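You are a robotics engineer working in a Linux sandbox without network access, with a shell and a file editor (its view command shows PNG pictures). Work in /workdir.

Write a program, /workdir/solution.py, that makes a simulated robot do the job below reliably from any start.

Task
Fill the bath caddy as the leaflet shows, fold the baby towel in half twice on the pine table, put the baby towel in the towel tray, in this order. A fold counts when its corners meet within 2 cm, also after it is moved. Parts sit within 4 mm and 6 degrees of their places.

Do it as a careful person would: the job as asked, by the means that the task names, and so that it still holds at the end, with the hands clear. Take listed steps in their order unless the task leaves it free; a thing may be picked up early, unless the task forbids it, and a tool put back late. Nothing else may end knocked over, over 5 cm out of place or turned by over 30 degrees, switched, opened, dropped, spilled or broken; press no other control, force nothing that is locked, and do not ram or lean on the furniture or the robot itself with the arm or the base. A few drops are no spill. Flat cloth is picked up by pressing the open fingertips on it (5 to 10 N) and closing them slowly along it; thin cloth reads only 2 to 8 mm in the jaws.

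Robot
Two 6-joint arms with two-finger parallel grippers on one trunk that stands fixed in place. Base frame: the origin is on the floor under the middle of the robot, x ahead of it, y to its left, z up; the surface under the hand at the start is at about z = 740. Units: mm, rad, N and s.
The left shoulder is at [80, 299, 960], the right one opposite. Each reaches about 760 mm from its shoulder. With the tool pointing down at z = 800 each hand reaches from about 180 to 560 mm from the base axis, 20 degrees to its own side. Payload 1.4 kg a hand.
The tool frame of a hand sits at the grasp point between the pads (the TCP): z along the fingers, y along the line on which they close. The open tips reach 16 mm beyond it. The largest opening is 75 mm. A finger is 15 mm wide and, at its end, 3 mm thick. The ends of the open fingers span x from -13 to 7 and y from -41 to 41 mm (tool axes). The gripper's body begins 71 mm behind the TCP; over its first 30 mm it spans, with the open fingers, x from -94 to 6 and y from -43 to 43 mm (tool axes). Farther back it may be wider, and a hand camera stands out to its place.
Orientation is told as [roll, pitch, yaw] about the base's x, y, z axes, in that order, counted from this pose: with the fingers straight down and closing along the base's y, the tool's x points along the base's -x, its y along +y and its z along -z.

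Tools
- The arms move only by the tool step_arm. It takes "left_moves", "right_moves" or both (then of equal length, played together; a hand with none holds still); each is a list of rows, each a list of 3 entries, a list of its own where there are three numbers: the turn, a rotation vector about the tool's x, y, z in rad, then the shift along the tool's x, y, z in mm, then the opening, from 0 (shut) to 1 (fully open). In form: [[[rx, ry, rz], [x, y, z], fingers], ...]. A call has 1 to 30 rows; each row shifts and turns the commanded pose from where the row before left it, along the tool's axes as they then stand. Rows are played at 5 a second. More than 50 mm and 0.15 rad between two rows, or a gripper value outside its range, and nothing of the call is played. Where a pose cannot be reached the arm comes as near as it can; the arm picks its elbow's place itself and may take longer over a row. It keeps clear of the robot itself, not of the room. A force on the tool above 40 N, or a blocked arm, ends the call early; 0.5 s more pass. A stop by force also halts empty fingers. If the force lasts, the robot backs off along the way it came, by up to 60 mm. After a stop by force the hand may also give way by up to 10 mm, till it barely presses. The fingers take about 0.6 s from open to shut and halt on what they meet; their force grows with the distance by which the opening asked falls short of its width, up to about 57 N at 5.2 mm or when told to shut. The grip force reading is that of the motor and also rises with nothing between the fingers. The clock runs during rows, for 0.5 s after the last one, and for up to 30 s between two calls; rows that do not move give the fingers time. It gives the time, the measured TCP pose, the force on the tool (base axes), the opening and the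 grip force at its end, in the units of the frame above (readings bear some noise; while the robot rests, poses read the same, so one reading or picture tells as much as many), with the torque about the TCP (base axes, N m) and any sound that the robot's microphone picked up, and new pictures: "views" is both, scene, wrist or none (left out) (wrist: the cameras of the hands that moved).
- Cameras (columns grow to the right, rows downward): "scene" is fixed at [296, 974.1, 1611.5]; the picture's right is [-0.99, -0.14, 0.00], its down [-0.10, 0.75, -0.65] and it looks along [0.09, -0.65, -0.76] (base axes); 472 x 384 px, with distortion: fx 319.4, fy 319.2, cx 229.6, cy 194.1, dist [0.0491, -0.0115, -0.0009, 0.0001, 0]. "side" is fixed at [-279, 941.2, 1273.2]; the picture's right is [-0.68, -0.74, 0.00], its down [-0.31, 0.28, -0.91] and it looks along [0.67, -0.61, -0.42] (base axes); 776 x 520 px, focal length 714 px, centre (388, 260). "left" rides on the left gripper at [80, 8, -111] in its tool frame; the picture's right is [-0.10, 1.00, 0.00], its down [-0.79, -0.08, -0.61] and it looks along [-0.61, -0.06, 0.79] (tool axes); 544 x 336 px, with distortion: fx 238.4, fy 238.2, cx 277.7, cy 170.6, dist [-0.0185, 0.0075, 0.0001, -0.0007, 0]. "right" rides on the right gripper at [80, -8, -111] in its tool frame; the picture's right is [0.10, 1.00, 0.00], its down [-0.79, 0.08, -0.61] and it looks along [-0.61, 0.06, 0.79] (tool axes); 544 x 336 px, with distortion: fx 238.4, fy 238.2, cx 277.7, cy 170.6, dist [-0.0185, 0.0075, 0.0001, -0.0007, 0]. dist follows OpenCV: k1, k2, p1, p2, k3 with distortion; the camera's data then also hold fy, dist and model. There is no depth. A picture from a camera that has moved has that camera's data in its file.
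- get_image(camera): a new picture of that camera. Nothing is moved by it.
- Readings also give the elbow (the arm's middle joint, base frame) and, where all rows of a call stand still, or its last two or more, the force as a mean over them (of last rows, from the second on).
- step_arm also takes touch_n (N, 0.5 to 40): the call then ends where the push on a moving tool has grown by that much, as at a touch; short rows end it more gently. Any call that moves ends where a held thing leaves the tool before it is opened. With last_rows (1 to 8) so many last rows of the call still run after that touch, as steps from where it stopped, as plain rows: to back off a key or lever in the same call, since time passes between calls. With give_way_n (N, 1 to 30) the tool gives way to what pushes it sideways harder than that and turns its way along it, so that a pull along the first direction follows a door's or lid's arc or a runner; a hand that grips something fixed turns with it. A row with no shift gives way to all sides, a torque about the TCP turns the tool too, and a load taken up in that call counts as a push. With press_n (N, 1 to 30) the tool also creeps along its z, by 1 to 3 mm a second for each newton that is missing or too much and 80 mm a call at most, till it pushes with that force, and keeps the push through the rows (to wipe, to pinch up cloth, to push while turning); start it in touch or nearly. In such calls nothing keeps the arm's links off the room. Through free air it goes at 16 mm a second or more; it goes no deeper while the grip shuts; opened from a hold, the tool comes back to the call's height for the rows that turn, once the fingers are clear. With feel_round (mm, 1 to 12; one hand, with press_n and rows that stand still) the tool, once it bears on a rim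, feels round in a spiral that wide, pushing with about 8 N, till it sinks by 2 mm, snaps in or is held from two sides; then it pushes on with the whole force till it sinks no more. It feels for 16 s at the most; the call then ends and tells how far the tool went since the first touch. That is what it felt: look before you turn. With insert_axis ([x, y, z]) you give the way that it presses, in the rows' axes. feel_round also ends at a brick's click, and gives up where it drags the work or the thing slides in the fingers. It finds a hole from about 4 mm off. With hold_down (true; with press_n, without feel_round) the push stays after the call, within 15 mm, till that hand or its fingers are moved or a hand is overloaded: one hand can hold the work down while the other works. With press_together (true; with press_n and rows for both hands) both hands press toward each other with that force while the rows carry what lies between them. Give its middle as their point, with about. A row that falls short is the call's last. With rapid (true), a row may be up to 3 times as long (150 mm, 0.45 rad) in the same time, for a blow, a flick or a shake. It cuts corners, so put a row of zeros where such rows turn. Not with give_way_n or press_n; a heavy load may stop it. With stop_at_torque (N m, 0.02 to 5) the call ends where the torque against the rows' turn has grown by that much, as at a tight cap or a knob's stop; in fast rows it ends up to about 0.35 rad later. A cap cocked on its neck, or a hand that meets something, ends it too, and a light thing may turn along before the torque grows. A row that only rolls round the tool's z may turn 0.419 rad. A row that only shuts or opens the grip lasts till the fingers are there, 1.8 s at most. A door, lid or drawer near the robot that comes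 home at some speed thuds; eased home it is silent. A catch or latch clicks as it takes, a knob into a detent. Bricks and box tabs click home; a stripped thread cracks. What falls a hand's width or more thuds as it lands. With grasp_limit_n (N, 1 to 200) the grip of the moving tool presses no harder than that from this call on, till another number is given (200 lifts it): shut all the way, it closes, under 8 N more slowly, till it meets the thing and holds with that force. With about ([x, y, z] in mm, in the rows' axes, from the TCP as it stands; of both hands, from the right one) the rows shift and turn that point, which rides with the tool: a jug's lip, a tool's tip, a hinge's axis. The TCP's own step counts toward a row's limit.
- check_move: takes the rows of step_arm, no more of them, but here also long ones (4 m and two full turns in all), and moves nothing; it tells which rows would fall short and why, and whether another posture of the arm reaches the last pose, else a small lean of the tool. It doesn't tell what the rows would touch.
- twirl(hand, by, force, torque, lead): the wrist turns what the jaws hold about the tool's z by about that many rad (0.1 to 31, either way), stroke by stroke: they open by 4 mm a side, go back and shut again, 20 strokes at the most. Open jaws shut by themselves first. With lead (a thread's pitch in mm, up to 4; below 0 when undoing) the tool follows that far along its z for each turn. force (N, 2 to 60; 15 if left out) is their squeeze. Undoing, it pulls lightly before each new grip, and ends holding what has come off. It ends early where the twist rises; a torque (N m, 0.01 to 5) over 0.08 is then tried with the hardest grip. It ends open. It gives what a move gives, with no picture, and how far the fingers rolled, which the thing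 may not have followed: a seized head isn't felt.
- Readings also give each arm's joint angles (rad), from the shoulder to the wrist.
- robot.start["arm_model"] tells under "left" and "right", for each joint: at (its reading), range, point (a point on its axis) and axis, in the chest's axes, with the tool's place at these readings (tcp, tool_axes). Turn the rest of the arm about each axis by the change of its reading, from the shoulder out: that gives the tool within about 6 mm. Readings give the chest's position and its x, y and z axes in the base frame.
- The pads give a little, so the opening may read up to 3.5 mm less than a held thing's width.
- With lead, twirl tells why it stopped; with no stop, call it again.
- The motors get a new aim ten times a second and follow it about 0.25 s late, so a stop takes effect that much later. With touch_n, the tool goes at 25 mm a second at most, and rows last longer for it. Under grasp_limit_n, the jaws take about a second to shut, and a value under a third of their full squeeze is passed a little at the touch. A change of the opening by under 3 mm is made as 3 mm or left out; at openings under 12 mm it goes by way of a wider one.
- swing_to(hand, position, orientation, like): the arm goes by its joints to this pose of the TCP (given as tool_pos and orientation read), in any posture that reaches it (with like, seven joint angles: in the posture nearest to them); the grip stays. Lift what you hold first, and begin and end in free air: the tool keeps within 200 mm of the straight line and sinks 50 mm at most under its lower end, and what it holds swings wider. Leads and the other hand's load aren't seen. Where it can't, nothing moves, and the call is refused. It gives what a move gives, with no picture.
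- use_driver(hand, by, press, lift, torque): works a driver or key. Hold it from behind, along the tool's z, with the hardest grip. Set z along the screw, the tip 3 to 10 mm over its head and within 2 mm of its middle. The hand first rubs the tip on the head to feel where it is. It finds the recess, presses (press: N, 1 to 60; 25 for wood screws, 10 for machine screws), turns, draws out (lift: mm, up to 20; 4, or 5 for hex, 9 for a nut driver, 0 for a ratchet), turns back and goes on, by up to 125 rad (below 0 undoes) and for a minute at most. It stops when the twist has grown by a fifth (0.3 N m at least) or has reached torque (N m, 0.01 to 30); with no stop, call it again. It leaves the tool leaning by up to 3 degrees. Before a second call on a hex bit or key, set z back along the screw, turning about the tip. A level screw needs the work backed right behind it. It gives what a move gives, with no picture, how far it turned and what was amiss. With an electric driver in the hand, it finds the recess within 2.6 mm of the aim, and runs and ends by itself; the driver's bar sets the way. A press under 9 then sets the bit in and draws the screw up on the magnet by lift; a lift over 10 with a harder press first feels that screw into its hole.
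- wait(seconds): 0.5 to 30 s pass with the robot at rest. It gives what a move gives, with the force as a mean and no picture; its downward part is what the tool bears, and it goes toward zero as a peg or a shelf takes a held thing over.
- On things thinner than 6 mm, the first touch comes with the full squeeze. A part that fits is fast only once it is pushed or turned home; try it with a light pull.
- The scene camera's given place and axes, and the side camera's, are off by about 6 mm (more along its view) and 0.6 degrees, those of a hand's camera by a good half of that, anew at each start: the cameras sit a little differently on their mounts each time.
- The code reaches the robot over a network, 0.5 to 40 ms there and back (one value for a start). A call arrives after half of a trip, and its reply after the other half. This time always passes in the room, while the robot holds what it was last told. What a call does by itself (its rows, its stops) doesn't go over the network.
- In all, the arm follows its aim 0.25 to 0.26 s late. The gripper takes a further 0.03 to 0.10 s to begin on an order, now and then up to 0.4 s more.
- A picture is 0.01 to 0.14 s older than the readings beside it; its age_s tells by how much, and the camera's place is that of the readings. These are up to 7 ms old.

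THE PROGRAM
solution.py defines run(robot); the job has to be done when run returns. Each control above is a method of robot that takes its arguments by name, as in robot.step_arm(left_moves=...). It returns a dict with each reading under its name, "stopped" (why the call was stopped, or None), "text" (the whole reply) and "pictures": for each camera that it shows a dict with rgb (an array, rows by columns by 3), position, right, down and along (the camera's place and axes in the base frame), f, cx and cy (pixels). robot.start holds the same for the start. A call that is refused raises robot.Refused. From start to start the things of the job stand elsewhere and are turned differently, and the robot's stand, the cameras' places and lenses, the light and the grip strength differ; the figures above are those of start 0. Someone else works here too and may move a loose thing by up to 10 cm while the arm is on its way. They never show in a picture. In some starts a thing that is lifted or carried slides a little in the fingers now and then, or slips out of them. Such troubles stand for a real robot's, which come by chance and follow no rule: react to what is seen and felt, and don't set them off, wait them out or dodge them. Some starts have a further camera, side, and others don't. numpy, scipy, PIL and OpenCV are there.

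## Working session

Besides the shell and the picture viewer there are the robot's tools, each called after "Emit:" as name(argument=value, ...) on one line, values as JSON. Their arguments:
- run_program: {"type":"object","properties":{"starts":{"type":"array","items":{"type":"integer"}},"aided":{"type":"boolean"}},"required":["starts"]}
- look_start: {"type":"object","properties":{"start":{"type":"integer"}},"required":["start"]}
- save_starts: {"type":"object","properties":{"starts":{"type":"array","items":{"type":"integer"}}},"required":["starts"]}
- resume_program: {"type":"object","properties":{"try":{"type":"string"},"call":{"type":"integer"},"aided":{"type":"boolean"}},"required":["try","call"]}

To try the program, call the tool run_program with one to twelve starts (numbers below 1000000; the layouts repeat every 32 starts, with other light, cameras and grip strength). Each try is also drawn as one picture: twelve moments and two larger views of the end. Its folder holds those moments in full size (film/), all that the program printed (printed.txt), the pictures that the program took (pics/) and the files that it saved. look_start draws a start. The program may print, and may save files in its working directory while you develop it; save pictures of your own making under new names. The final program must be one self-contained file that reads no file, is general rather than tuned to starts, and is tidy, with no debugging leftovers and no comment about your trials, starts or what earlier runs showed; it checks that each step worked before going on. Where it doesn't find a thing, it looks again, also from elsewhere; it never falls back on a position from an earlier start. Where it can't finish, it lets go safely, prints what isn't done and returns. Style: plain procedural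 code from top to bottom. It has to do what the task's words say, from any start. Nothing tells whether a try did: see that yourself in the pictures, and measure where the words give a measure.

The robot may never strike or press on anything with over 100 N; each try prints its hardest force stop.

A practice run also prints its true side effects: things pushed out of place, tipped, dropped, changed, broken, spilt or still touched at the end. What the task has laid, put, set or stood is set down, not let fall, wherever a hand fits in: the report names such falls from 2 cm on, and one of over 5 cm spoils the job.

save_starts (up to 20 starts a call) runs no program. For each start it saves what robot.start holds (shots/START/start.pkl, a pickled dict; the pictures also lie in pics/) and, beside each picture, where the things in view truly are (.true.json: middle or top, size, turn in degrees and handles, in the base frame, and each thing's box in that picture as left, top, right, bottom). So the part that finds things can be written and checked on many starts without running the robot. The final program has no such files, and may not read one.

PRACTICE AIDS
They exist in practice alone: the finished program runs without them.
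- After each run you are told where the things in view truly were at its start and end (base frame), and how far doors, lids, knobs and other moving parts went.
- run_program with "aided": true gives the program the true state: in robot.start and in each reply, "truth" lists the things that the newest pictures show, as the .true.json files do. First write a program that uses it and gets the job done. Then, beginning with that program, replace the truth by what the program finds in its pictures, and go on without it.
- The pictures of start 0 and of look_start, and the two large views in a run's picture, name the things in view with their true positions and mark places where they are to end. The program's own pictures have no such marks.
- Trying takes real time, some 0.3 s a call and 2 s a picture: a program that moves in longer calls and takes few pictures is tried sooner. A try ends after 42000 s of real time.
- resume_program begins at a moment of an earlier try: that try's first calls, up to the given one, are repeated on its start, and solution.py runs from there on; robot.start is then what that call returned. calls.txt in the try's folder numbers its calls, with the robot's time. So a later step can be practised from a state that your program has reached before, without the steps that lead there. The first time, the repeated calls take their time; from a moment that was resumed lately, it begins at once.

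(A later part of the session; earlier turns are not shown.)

```bash
cd /workdir; sed -n 1,520p solution.py
```

```text
"""Fill the bath caddy, fold the baby towel twice and lay it in the towel tray.

Both arms are first calibrated on the caddy with their hand cameras. After that every
thing is measured in a picture just before it is gripped, in the hand, and in its place.
Units are mm and rad, in the base frame.
"""
from itertools import product
from types import SimpleNamespace as Record

import cv2
import numpy as np
from scipy.optimize import least_squares
from scipy.spatial.transform import Rotation

TABLE = 740.0
UP = np.array([0.0, 0.0, 1.0])


class Trouble(Exception):
    """A step did not work out; the text says why."""


# ---------------------------------------------------------------- kinematics

DOWNWARD = np.diag([-1.0, 1.0, -1.0])
WRIST_TO_TCP = np.array([44.0, 0.0, 166.3])
FOREARM = np.hypot(60.0, 245.0)
JOINT_LOW = np.array([-1.9, -1.535, 0.035, -1.535, -1.535, -2.059])
JOINT_HIGH = np.array([1.9, 2.059, 3.054, 1.535, 1.535, 2.059])


def rot_x(a):
    c, s = np.cos(a), np.sin(a)
    return np.array([[1, 0, 0], [0, c, -s], [0, s, c]])


def rot_y(a):
    c, s = np.cos(a), np.sin(a)
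    return np.array([[c, 0, s], [0, 1, 0], [-s, 0, c]])


def rot_z(a):
    c, s = np.cos(a), np.sin(a)
    return np.array([[c, -s, 0], [s, c, 0], [0, 0, 1]])


def rot(vector):
    return cv2.Rodrigues(np.array(vector, float))[0]


def rot_vector(R):
    return Rotation.from_matrix(R).as_rotvec()


def unit(vector):
    return vector / np.linalg.norm(vector)


def wrap(a, period=2 * np.pi):
    return (a + period / 2) % period - period / 2


def yaw_of(R):
    return np.arctan2(R[1, 0], R[0, 0])


def compose(a, b):
    return a[0] + a[1] @ b[0], a[1] @ b[1]


def invert(pose):
    return -pose[1].T @ pose[0], pose[1].T


def placed(points, pose):
    return points @ pose[1].T + pose[0]


def tool_axes(yaw, lean=0.0):
    """Fingers closing level, across the direction yaw, with their tips leaning toward it."""
    return rot_z(yaw) @ rot_y(-lean) @ DOWNWARD


def shoulder(arm):
    return np.array([60.0, 300.0 * arm.side, 960.0]) + arm.shift


def as_drawn(arm):
    """The arm without its calibration, as its readings have it."""
    return Record(side=arm.side, shift=np.zeros(3), tilt=np.eye(3))


def heading(arm, point):
    return np.arctan2(point[1] - 300.0 * arm.side, point[0] - 60.0)


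def chain(arm, q):
    """The tool's pose, and a point on and the direction of each joint's axis."""
    base = arm.tilt @ rot_z(q[0])
    upper = base @ rot_y(q[1])
    fore = upper @ rot_y(q[2])
    hand = fore @ rot_y(q[3])
    R = hand @ rot_x(q[4]) @ rot_z(q[5])
    points = shoulder(arm) + np.cumsum(
        [np.zeros(3), base[:, 0] * 20, upper[:, 2] * 264, fore @ [-60, 0, 245], hand[:, 2] * 74, np.zeros(3)], 0)
    axes = np.array([base[:, 2], base[:, 1], base[:, 1], base[:, 1], hand[:, 0], R[:, 2]])
    return points[5] + R @ WRIST_TO_TCP, R, points, axes


def forward(arm, q):
    return chain(arm, q)[:2]


def inverse(arm, p, R):
    """Joint angles for a tool pose, or None beyond the arm's length."""
    w = (p - R @ WRIST_TO_TCP - shoulder(arm)) @ arm.tilt
    turn = np.arctan2(w[1], w[0])
    M = rot_z(-turn) @ arm.tilt.T @ R
    pitch = np.arctan2(M[0, 2], M[2, 2]) % (2 * np.pi)
    N = rot_y(-pitch) @ M
    u, v = np.hypot(w[0], w[1]) - 20 - 74 * np.sin(pitch), w[2] - 74 * np.cos(pitch)
    c = (u * u + v * v - 264 ** 2 - FOREARM ** 2) / (2 * 264 * FOREARM)
    if abs(c) > 1:
        return None
    bend = np.arccos(c)
    q1 = np.arctan2(u, v) - np.arctan2(FOREARM * np.sin(bend), 264 + FOREARM * np.cos(bend))
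    q2 = bend + np.arctan2(60, 245)
    return np.array([turn, q1, q2, pitch - q1 - q2, np.arctan2(-N[1, 2], N[2, 2]), np.arctan2(-N[0, 1], N[0, 0])])


def motors_for(arm, p, R):
    """Motor angles that bring the calibrated tool to a pose, or None."""
    q = inverse(arm, np.asarray(p, float), R)
    return None if q is None else q - arm.offsets


def slack(q):
    """How far a posture is from the ends of the joints and from the stretched elbow."""
    if q is None:
        return -1.0
    return min((q - JOINT_LOW).min(), (JOINT_HIGH - q).min(), (q[2] - 0.42) / 2)


def elbow_bend(arm, q):
    """The elbow's angle, less what a forward shift of the shoulder takes of it. Under about 1, the tool strays from its readings."""
    return 0.24 + np.arccos(min(np.cos(q[2] - 0.24) + max(arm.shift[0], 0) / 129, 1))


def reaches(arm, p, R, margin=0.04):
    return slack(motors_for(arm, p, R)) > margin


# -------------------------------------------------------------------- motion
# A joint sticks until its command leads it by a certain angle. That lead is added
# to the commands, and trimmed from the readings wherever the arm stops in free air.

GEAR_PLAY = np.array([0.35, 0.06, 0.025, 0.06, 0.1, 0.12])
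PLAY_ENDS = np.array([0.008, 0.04, 0.03, 0.03, 0.03, 0.03])
RUN_IN = np.array([[0.006, 0.008, 0.012, 0.012, 0.008, 0.01], [0.006, 0.026, 0.012, 0.012, 0.008, 0.01]])
STIFFNESS = np.array([80, 80, 80, 10, 10, 10]) * 1000.0
ROW_UNITS = np.repeat([np.radians(0.01), 0.1], 3)


def read_pose(reply, hand):
    R = Rotation.from_euler("xyz", reply[hand + "_orientation"]).as_matrix() @ DOWNWARD
    return np.array(reply[hand + "_tool_pos"], float), R


def take_readings(arm, reply):
    q = inverse(as_drawn(arm), *read_pose(reply, arm.hand))
    arm.q = arm.q if q is None else q
    arm.width = reply[arm.hand + "_gripper_width"]


def new_arm(robot, hand):
    arm = Record(robot=robot, hand=hand, side=1 if hand == "left" else -1, grip=1.0, q=None,
                 offsets=np.zeros(6), shift=np.zeros(3), tilt=np.eye(3), trim=np.zeros((2, 6)), remainder=np.zeros(6))
    take_readings(arm, robot.start)
    arm.command = arm.q.copy()
    p, R = read_pose(robot.start, hand)
    view = view_of(robot.start["pictures"][hand])
    arm.mount = arm.given_mount = (R.T @ (view.p - p), R.T @ view.R)
    return arm


def new_arms(robot):
    both = [new_arm(robot, "left"), new_arm(robot, "right")]
    for arm in both:
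        arm.both = both
    return both


def gear_angles(arm):
    """The motor angles less the play that the motors' pull takes up."""
    return arm.q - GEAR_PLAY * np.clip(arm.command - arm.q, -PLAY_ENDS, PLAY_ENDS)


def tool_pose(arm):
    return forward(arm, gear_angles(arm) + arm.offsets)


def leads(arm, q):
    """The leads at which the joints begin to turn backward (row 0) and forward (row 1)."""
    reach = np.linalg.norm((chain(arm, q)[2][4] - shoulder(arm))[:2])
    band = np.array([6.5, 6 + 0.048 * reach, 16.5, 18, 16, 13]) * 1e-3
    middle = np.array([0, -4, 0, -1, 0, 0]) * 1e-3
    return np.array([middle - band, middle + band]) + arm.trim


def row_between(arm, a, b, grip):
    """The row from one joint command to another; what its rounding loses is carried over."""
    (pa, Ra), (pb, Rb) = forward(arm, a), forward(arm, b)
    wanted = np.r_[rot_vector(Ra.T @ Rb), Ra.T @ (pb - pa)] + arm.remainder
    row = np.round(wanted / ROW_UNITS) * ROW_UNITS
    arm.remainder = wanted - row
    return [row[:3].tolist(), row[3:].tolist(), float(grip)]


def row_size(arm, a, b):
    """The way between two joint commands, as a share of the longest row."""
    (pa, Ra), (pb, Rb) = forward(arm, a), forward(arm, b)
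    return max(np.linalg.norm(pb - pa) / 45, np.linalg.norm(rot_vector(Ra.T @ Rb)) / 0.135)


def regain_command(arm, reply):
    """Where either arm was stopped, or this one fell short, its command is unknown: set it to the pose that the arm has."""
    take_readings(arm, reply)
    arm.command, arm.remainder = arm.q.copy(), np.zeros(6)
    try:
        take_readings(arm, arm.robot.swing_to(hand=arm.hand, position=reply[arm.hand + "_tool_pos"], like=reply[arm.hand + "_joint angles"],
                                              orientation=reply[arm.hand + "_orientation"]))
    except arm.robot.Refused:
        pass


def play(tracks, **options):
    """Send joint commands. A track is (arm, commands, openings); all are equally long."""
    arms = [track[0] for track in tracks]
    rows, sent = [], [[arm.command for arm in arms]]
    for k in range(len(tracks[0][1])):
        starts, goals = sent[-1], [np.clip(track[1][k], JOINT_LOW + 0.002, JOINT_HIGH - 0.002) for track in tracks]
        parts = 1
        while any(row_size(arm, a + (b - a) * n / parts, a + (b - a) * (n + 1) / parts) > 1
                  for arm, a, b in zip(arms, starts, goals) for n in range(parts)):
            parts += 1
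        for n in range(parts):
            sent.append([a + (b - a) * (n + 1) / parts for a, b in zip(starts, goals)])
            rows.append([row_between(arm, a, b, track[2][k]) for arm, a, b, track in zip(arms, sent[-2], sent[-1], tracks)])
    for first in range(0, len(rows), 30):
        last = min(first + 30, len(rows))
        moves = {arm.hand + "_moves": [row[i] for row in rows[first:last]] for i, arm in enumerate(arms)}
        try:
            reply = arms[0].robot.step_arm(**moves, **options)
        except arms[0].robot.Refused as refusal:
            raise Trouble("a move was refused: %s" % refusal)
        for i, arm in enumerate(arms):
            take_readings(arm, reply)
            arm.command, arm.grip = sent[last][i], rows[last - 1][i][2]
        if reply["stopped"]:
            for arm in arms[0].both:
                regain_command(arm, reply)
            raise Trouble(str(reply["stopped"]))
    return reply


def with_leads(arm, postures):
    """Commands that make the joints follow a list of postures, and each joint's last run in one direction."""
    lead, at, run, commands = arm.command - arm.q, arm.q.copy(), np.zeros(6), []
    for q in postures:
        step = np.where(np.abs(q - at) > 0.0012, q - at, 0)
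        backward, onward = leads(arm, q)
        lead = np.where(step > 0, onward, np.where(step < 0, backward, lead))
        run = np.where(run * step < 0, step, run + step)
        at = at + step
        commands.append(at + lead)
    return commands, run


def follow(*tracks, rest=1, learn=0.15, settle=0, **options):
    """Run (arm, postures) tracks together and come to rest; learn is 0 where the tool may touch something.
    Settling rows hardly move, and even out the scatter of the last step."""
    plans = [(arm, *with_leads(arm, postures)) for arm, postures in tracks]
    ends = [0.0005 * (k % 2) for k in range(1, settle + 1)] + [0] * rest
    reply = play([(arm, commands + [commands[-1] + end * np.sign(run) for end in ends], [arm.grip] * (len(commands) + len(ends)))
                  for arm, commands, run in plans], **options)
    for (arm, postures), (_, _, run) in zip(tracks, plans):
        for j in np.flatnonzero(np.abs(run) > 0.003):
            arm.trim[int(run[j] > 0), j] += learn * np.clip(postures[-1][j] - arm.q[j], -0.02, 0.02)
        arm.trim = arm.trim.clip(-0.03, 0.03)
        if learn and np.abs(postures[-1] - arm.q).max() > 0.05:
            regain_command(arm, reply)
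            arm.trim[:] = 0
    return reply


def line(arm, start, end, step, about=np.zeros(3), count=None):
    """Postures on the straight way between two tool poses; about is the tool's point that goes straight."""
    (pa, Ra), (pb, Rb) = start, end
    a, b = pa + Ra @ about, np.asarray(pb, float) + Rb @ about
    turn = rot_vector(Ra.T @ Rb)
    count = count or int(max(np.linalg.norm(b - a) / step, np.linalg.norm(turn) / (step * 0.004))) + 1
    postures = []
    for k in range(1, count + 1):
        R = Ra @ rot(turn * k / count)
        postures.append(motors_for(arm, a + (b - a) * k / count - R @ about, R))
    if min(slack(q) for q in postures) < -0.03:
        raise Trouble("a pose is out of reach")
    return postures


def run_in(arm, p, R, back, rows=4):
    """Postures that come to a pose from p + back so that every joint ends turning one known way."""
    goal, start = motors_for(arm, p, R), motors_for(arm, p + back, R)
    if goal is None or start is None:
        raise Trouble("a pose is out of reach")
    way = np.where(goal - start < -0.002, -1, 1)
    span = way * np.maximum(np.abs(goal - start), np.where(way > 0, RUN_IN[1], RUN_IN[0]))
    return [goal - span * k / rows for k in (rows, *range(rows, -1, -1))]


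def move(arm, p, R, back=None, within=2.0, tries=4, step=30.0, about=np.zeros(3)):
    """Go straight to a pose. With back, arrive from that offset, again and again till the tool's
    point about is within so many mm. Gives the error left."""
    p = np.asarray(p, float)
    if back is None:
        follow((arm, line(arm, tool_pose(arm), (p, R), step, about)))
    for attempt in range(0 if back is None else tries):
        way = line(arm, tool_pose(arm), (p + back, R), step, about)[:-1]
        follow((arm, way + run_in(arm, p, R, back)), learn=0.6 / (1 + 0.4 * attempt), settle=4)
        error = miss(arm, p, R, about)
        if np.linalg.norm(error - 0.6 * back * (error @ back) / (back @ back)) < within:
            break
        if attempt and np.linalg.norm(error) > 9:
            raise Trouble("the hand did not get to its goal")
    return miss(arm, p, R, about)


def miss(arm, p, R, about=np.zeros(3)):
    """The way from where the tool's point about is to where a pose puts it."""
    at, axes = tool_pose(arm)
    return p - at + (R - axes) @ about


def sink(arm, p, R, about, depth):
    """From a pose that was reached from above, go on down step by step till the tool bears on something.
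    Gives the way from that pose to where the tool's point about met it, or to the end."""
    before = motors_for(arm, p, R)
    lead, ways = arm.command - before, [-miss(arm, p, R, about)]
    drops = np.unique(np.minimum(np.cumsum([0, 3, 3, 3, 3] + [4] * 20), depth))
    for k in range(1, len(drops)):
        q = line(arm, (p, R), (p - drops[k] * UP, R), 0, count=1)[0]
        play([(arm, [q + lead + end * np.sign(q - before) for end in (0, 0.0005, 0, 0)], [arm.grip] * 4)])
        ways.append(-miss(arm, p, R, about))
        if k > 2 and ways[k - 2][2] - ways[k][2] < 0.45 * (drops[k] - drops[k - 2]):
            return np.r_[ways[k - 1][:2], ways[k][2]]
        before = q
    return ways[-1]


def give(arm, force):
    """How far beyond the tool its aim has to lie, for it to push with a force."""
    p, _, points, axes = chain(arm, arm.q + arm.offsets)
    levers = np.cross(axes, p - points)
    return (levers @ force / STIFFNESS) @ levers


def joint_line(start, goal, step=0.09):
    count = int(np.abs(goal - start).max() / step) + 1
    return [start + (goal - start) * (k + 1) / count for k in range(count)]


def swing(arm, goal):
    """Go by the joints to a posture."""
    follow((arm, joint_line(arm.q, goal)), rest=3, learn=0.15)


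def set_fingers(arm, opening, rows=1, **options):
    """Go to an opening in mm, evenly over so many rows."""
    grips = np.linspace(min(arm.grip, max(arm.width, opening) / 75), opening / 75, rows + 1)[1:].clip(0, 1)
    return play([(arm, [arm.command] * (rows + 1), [*grips, grips[-1]])], **options)


# -------------------------------------------------------------------- solids
# A solid is a rounded box: the x and y of its middle, its half length and width,
# its corner radius, its foot and its top.

def gather(bodies):
    """The solids of (pose, solids) pairs as arrays."""
    rows = [(p + R @ [x, y, (foot + top) / 2], R, (length, width, (top - foot) / 2), radius)
            for (p, R), solids in bodies for x, y, length, width, radius, foot, top in solids]
    return Record(**dict(zip(("middles", "axes", "halves", "radii"), map(np.array, zip(*rows)))))


def clearance(spheres, solids):
    """The least gap between any sphere and any solid."""
    over = np.abs((spheres[None, :, :3] - solids.middles[:, None]) @ solids.axes) - solids.halves[:, None]
    x, y, z = over[..., 0] + solids.radii[:, None], over[..., 1] + solids.radii[:, None], over[..., 2]
    side = np.hypot(x.clip(0), y.clip(0)) + np.minimum(np.maximum(x, y), 0) - solids.radii[:, None]
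    return (np.hypot(side.clip(0), z.clip(0)) + np.minimum(np.maximum(side, z), 0) - spheres[:, 3]).min()


def screened(eye, points, solids):
    """Which points a solid hides from an eye."""
    if solids is None:
        return np.zeros(len(points), bool)
    start, way = (eye - solids.middles)[:, None] @ solids.axes, (points - eye) @ solids.axes + 1e-9
    a, b = (-solids.halves[:, None] - start) / way, (solids.halves[:, None] - start) / way
    enter, leave = np.minimum(a, b).max(2), np.maximum(a, b).min(2)
    return ((enter < leave) & (enter < 1) & (enter > 0)).any(0)

# ------------------------------------------------------------------- cameras

def view_of(picture):
    u, _, vt = np.linalg.svd(np.array([picture["right"], picture["down"], picture["along"]], float).T)
    return Record(rgb=np.ascontiguousarray(picture["rgb"]), p=np.array(picture["position"], float), R=u @ vt,
                  focal=np.array([picture["f"], picture.get("fy", picture["f"])], float),
                  centre=np.array([picture["cx"], picture["cy"]], float),
                  dist=np.array(picture.get("dist", np.zeros(5)), float),
                  hidden=np.zeros(picture["rgb"].shape[:2], bool))


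def project(view, points, pose=None):
    """Pixels of points; those behind or far beside the camera land far outside the picture."""
    p, R = pose or (view.p, view.R)
    local = (np.reshape(points, (-1, 3)) - p) @ R
    depth = np.maximum(local[:, 2], 1.0)
    x, y = local[:, 0] / depth, local[:, 1] / depth
    k1, k2, p1, p2 = view.dist[:4]
    r2 = np.minimum(x * x + y * y, 2.5)
    k = 1 + k1 * r2 + k2 * r2 * r2
    xy = np.c_[x * (k + 2 * p1 * y.clip(-2, 2) + 2 * p2 * x.clip(-2, 2)) + p2 * r2,
               y * (k + 2 * p1 * y.clip(-2, 2) + 2 * p2 * x.clip(-2, 2)) + p1 * r2]
    return xy.clip(-30, 30) * view.focal + view.centre


def on_level(view, pixels, z):
    """Where the rays through pixels meet the height z."""
    K = np.array([[view.focal[0], 0, view.centre[0]], [0, view.focal[1], view.centre[1]], [0, 0, 1]])
    xy = cv2.undistortPoints(np.reshape(pixels, (-1, 1, 2)).astype(float), K, view.dist)[:, 0]
    rays = np.c_[xy, np.ones(len(xy))] @ view.R.T
    return view.p + rays * ((z - view.p[2]) / np.minimum(rays[:, 2], -0.02))[:, None]


def sample(image, pixels):
    """Values of a float image between its pixels."""
    grid = np.reshape(pixels, (len(pixels), -1, 2)).astype(np.float32)
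    values = cv2.remap(image, grid[..., 0], grid[..., 1], cv2.INTER_LINEAR, borderMode=cv2.BORDER_REPLICATE)
    return values.reshape(np.shape(pixels)[:-1] + image.shape[2:])


def in_sight(view, pixels, border=3):
    height, width = view.hidden.shape
    col, row = np.moveaxis(np.asarray(pixels), -1, 0)
    inside = (col >= border) & (col < width - border) & (row >= border) & (row < height - border)
    return inside & ~view.hidden[row.clip(0, height - 1).astype(int), col.clip(0, width - 1).astype(int)]


def from_above(view, image, centre, size, z, scale):
    """The image as a map of the level z (rows along y, columns along x), and where that is in sight."""
    x, y = np.meshgrid(*(centre[k] + (np.arange(int(size[k] / scale)) - (int(size[k] / scale) - 1) / 2) * scale for k in (0, 1)))
    pixels = project(view, np.stack([x, y, np.full_like(x, z)], -1)).reshape(*x.shape, 2)
    return sample(image, pixels), in_sight(view, pixels, 1)


def gripper_mask(rgb):
    """The pixels of the black gripper, which reaches into the picture from below."""
    soft = cv2.GaussianBlur(rgb, (5, 5), 0).astype(np.float32)
    light, spread = soft.max(2), soft.max(2) - soft.min(2)
    limit = 0.42 * np.percentile(light[:len(light) // 2], 70)
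    dark = cv2.morphologyEx(((light < limit) & (spread < 0.45 * limit)).astype(np.uint8), cv2.MORPH_OPEN, np.ones((3, 3)))
    labels = cv2.connectedComponents(dark)[1]
    counts = np.bincount(labels[-30:, labels.shape[1] // 3:-labels.shape[1] // 3].ravel(), minlength=2)
    return cv2.dilate((labels == counts[1:].argmax() + 1).astype(np.uint8), np.ones((7, 7))) > 0


def look(arm):
    """A new picture of the hand's camera, with its calibrated pose."""
    take_readings(arm, arm.robot.wait(seconds=0.5))
    view = view_of(arm.robot.get_image(camera=arm.hand)["pictures"][arm.hand])
    view.angles, view.tool = gear_angles(arm), tool_pose(arm)
    view.p, view.R = view.tool[0] + view.tool[1] @ arm.mount[0], view.tool[1] @ arm.mount[1]
    view.hidden = gripper_mask(view.rgb)
    return balance(view)


def shifted(pose, change):
    """A pose moved by change: a shift, and a turn in mrad about its own origin."""
    return pose[0] + change[:3], rot(np.multiply(change[3:6], 1e-3)) @ pose[1]


def robust_step(J, residuals, scale, prior, prior_offset, worth=1.0):
    """The Gauss-Newton step under a Cauchy loss, and its information matrix."""
    step = np.zeros(J.shape[1])
    for _ in range(6):
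        weights = worth / (1 + ((residuals + J @ step) / scale) ** 2) / scale ** 2
        information = J.T @ (J * weights[:, None])
        step = -np.linalg.solve(information + prior, J.T @ (weights * residuals) + prior @ prior_offset)
    return step, information


def strongest(profiles, offsets):
    """The place and height of each profile's peak; the height is 0 where it lies at an end."""
    best = profiles.argmax(1)
    k, i = best.clip(1, len(offsets) - 2), np.arange(len(best))
    a, b, c = profiles[i, k - 1], profiles[i, k], profiles[i, k + 1]
    place = offsets[k] + (offsets[1] - offsets[0]) * np.clip((a - c) / (2 * (a - 2 * b + c) - 1e-6), -1, 1)
    return place, np.where(best == k, b, 0)


# ----------------------------------------------------------------- the caddy
# Its frame: the middle of its foot, x toward the small holes, y toward the bottles' row.

CADDY_HOLES = [(-101, 40, 21), (-45, 40, 19.5), (11, 40, 18), (67, 40, 16), (116, 37, 7.25), (116, -35, 8.25)]


def caddy_edges():
    """Points on the caddy's upper edges, the way to their bright side, and the walls that must face away."""
    points, bright, wall = [], [], []
    for x, y, radius in CADDY_HOLES:
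        for a in np.linspace(0, 2 * np.pi, 24 if radius > 10 else 14, endpoint=False):
```

View /workdir/runs/141_start1042/film.png

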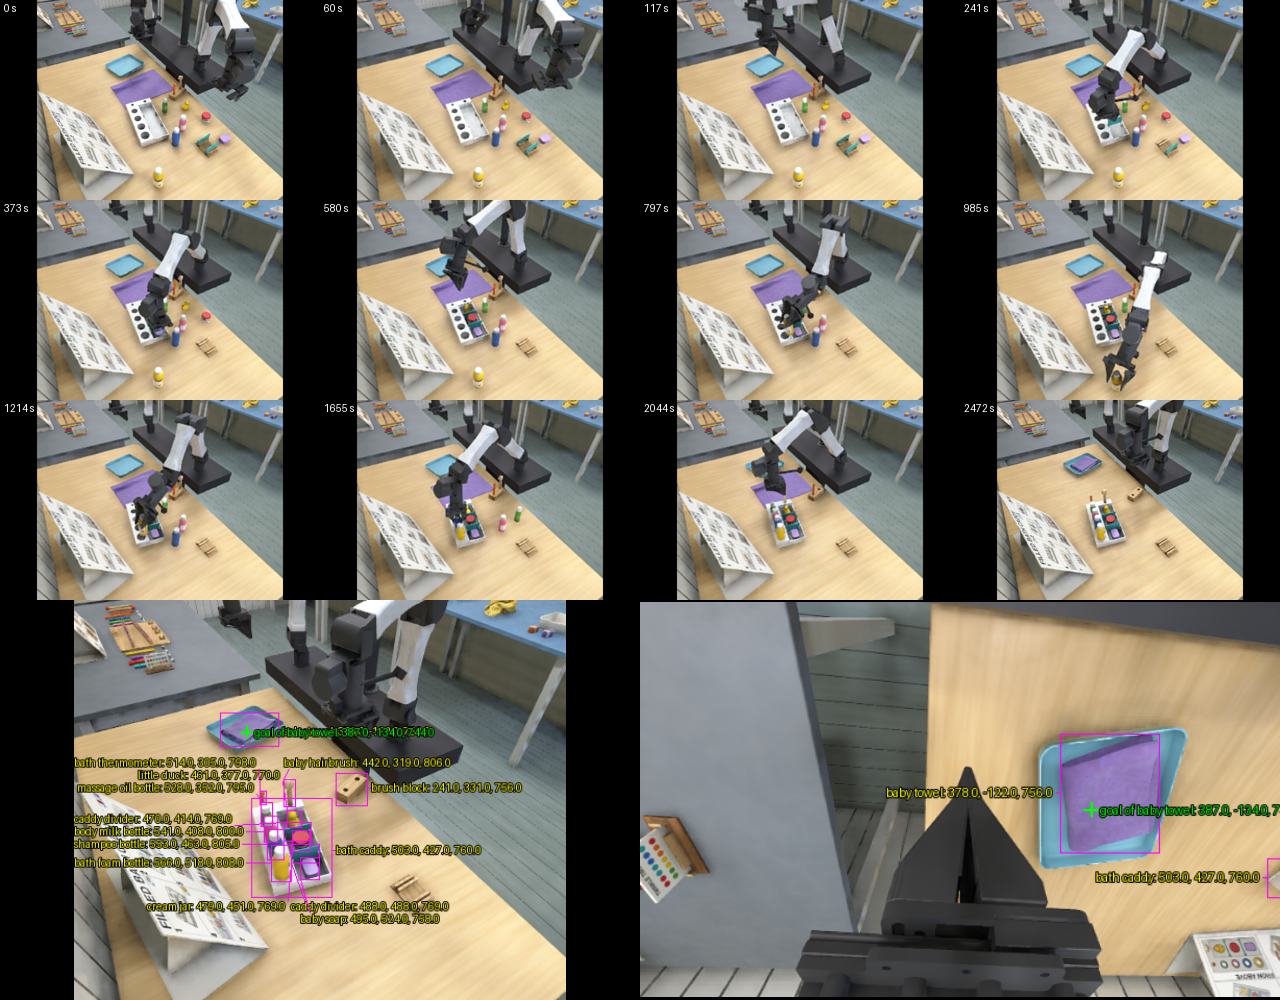

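```bash
cd /workdir; cat dev/build.sh; cp solution.py /tmp/sol141.py; dev/build.sh >/dev/null 2>&1; cmp solution.py /tmp/sol141.py && cmp solution.py runs/141_start1042/solution.py && echo same
```

```text
#!/bin/bash
# build.sh [tail files...] : concatenates src parts and dev tails into solution.py
cd /workdir; cat src/p*.py "$@" > solution.py; cat src/p*.py > dev/lib.py
mkdir -p /tmp/bchk; cd /tmp/bchk; python3 - <<'P'
import runpy,ast,builtins
g=runpy.run_path('/workdir/solution.py');t=ast.parse(open('/workdir/solution.py').read())
bound={n.id for n in ast.walk(t) if isinstance(n,ast.Name) and not isinstance(n.ctx,ast.Load)}|{n.arg for n in ast.walk(t) if isinstance(n,ast.arg)}|{n.name for n in ast.walk(t) if isinstance(n,(ast.FunctionDef,ast.ExceptHandler,ast.alias))}
print('built; undefined:',sorted({n.id for n in ast.walk(t) if isinstance(n,ast.Name)}-bound-set(g)-set(dir(builtins))))
P
same
```

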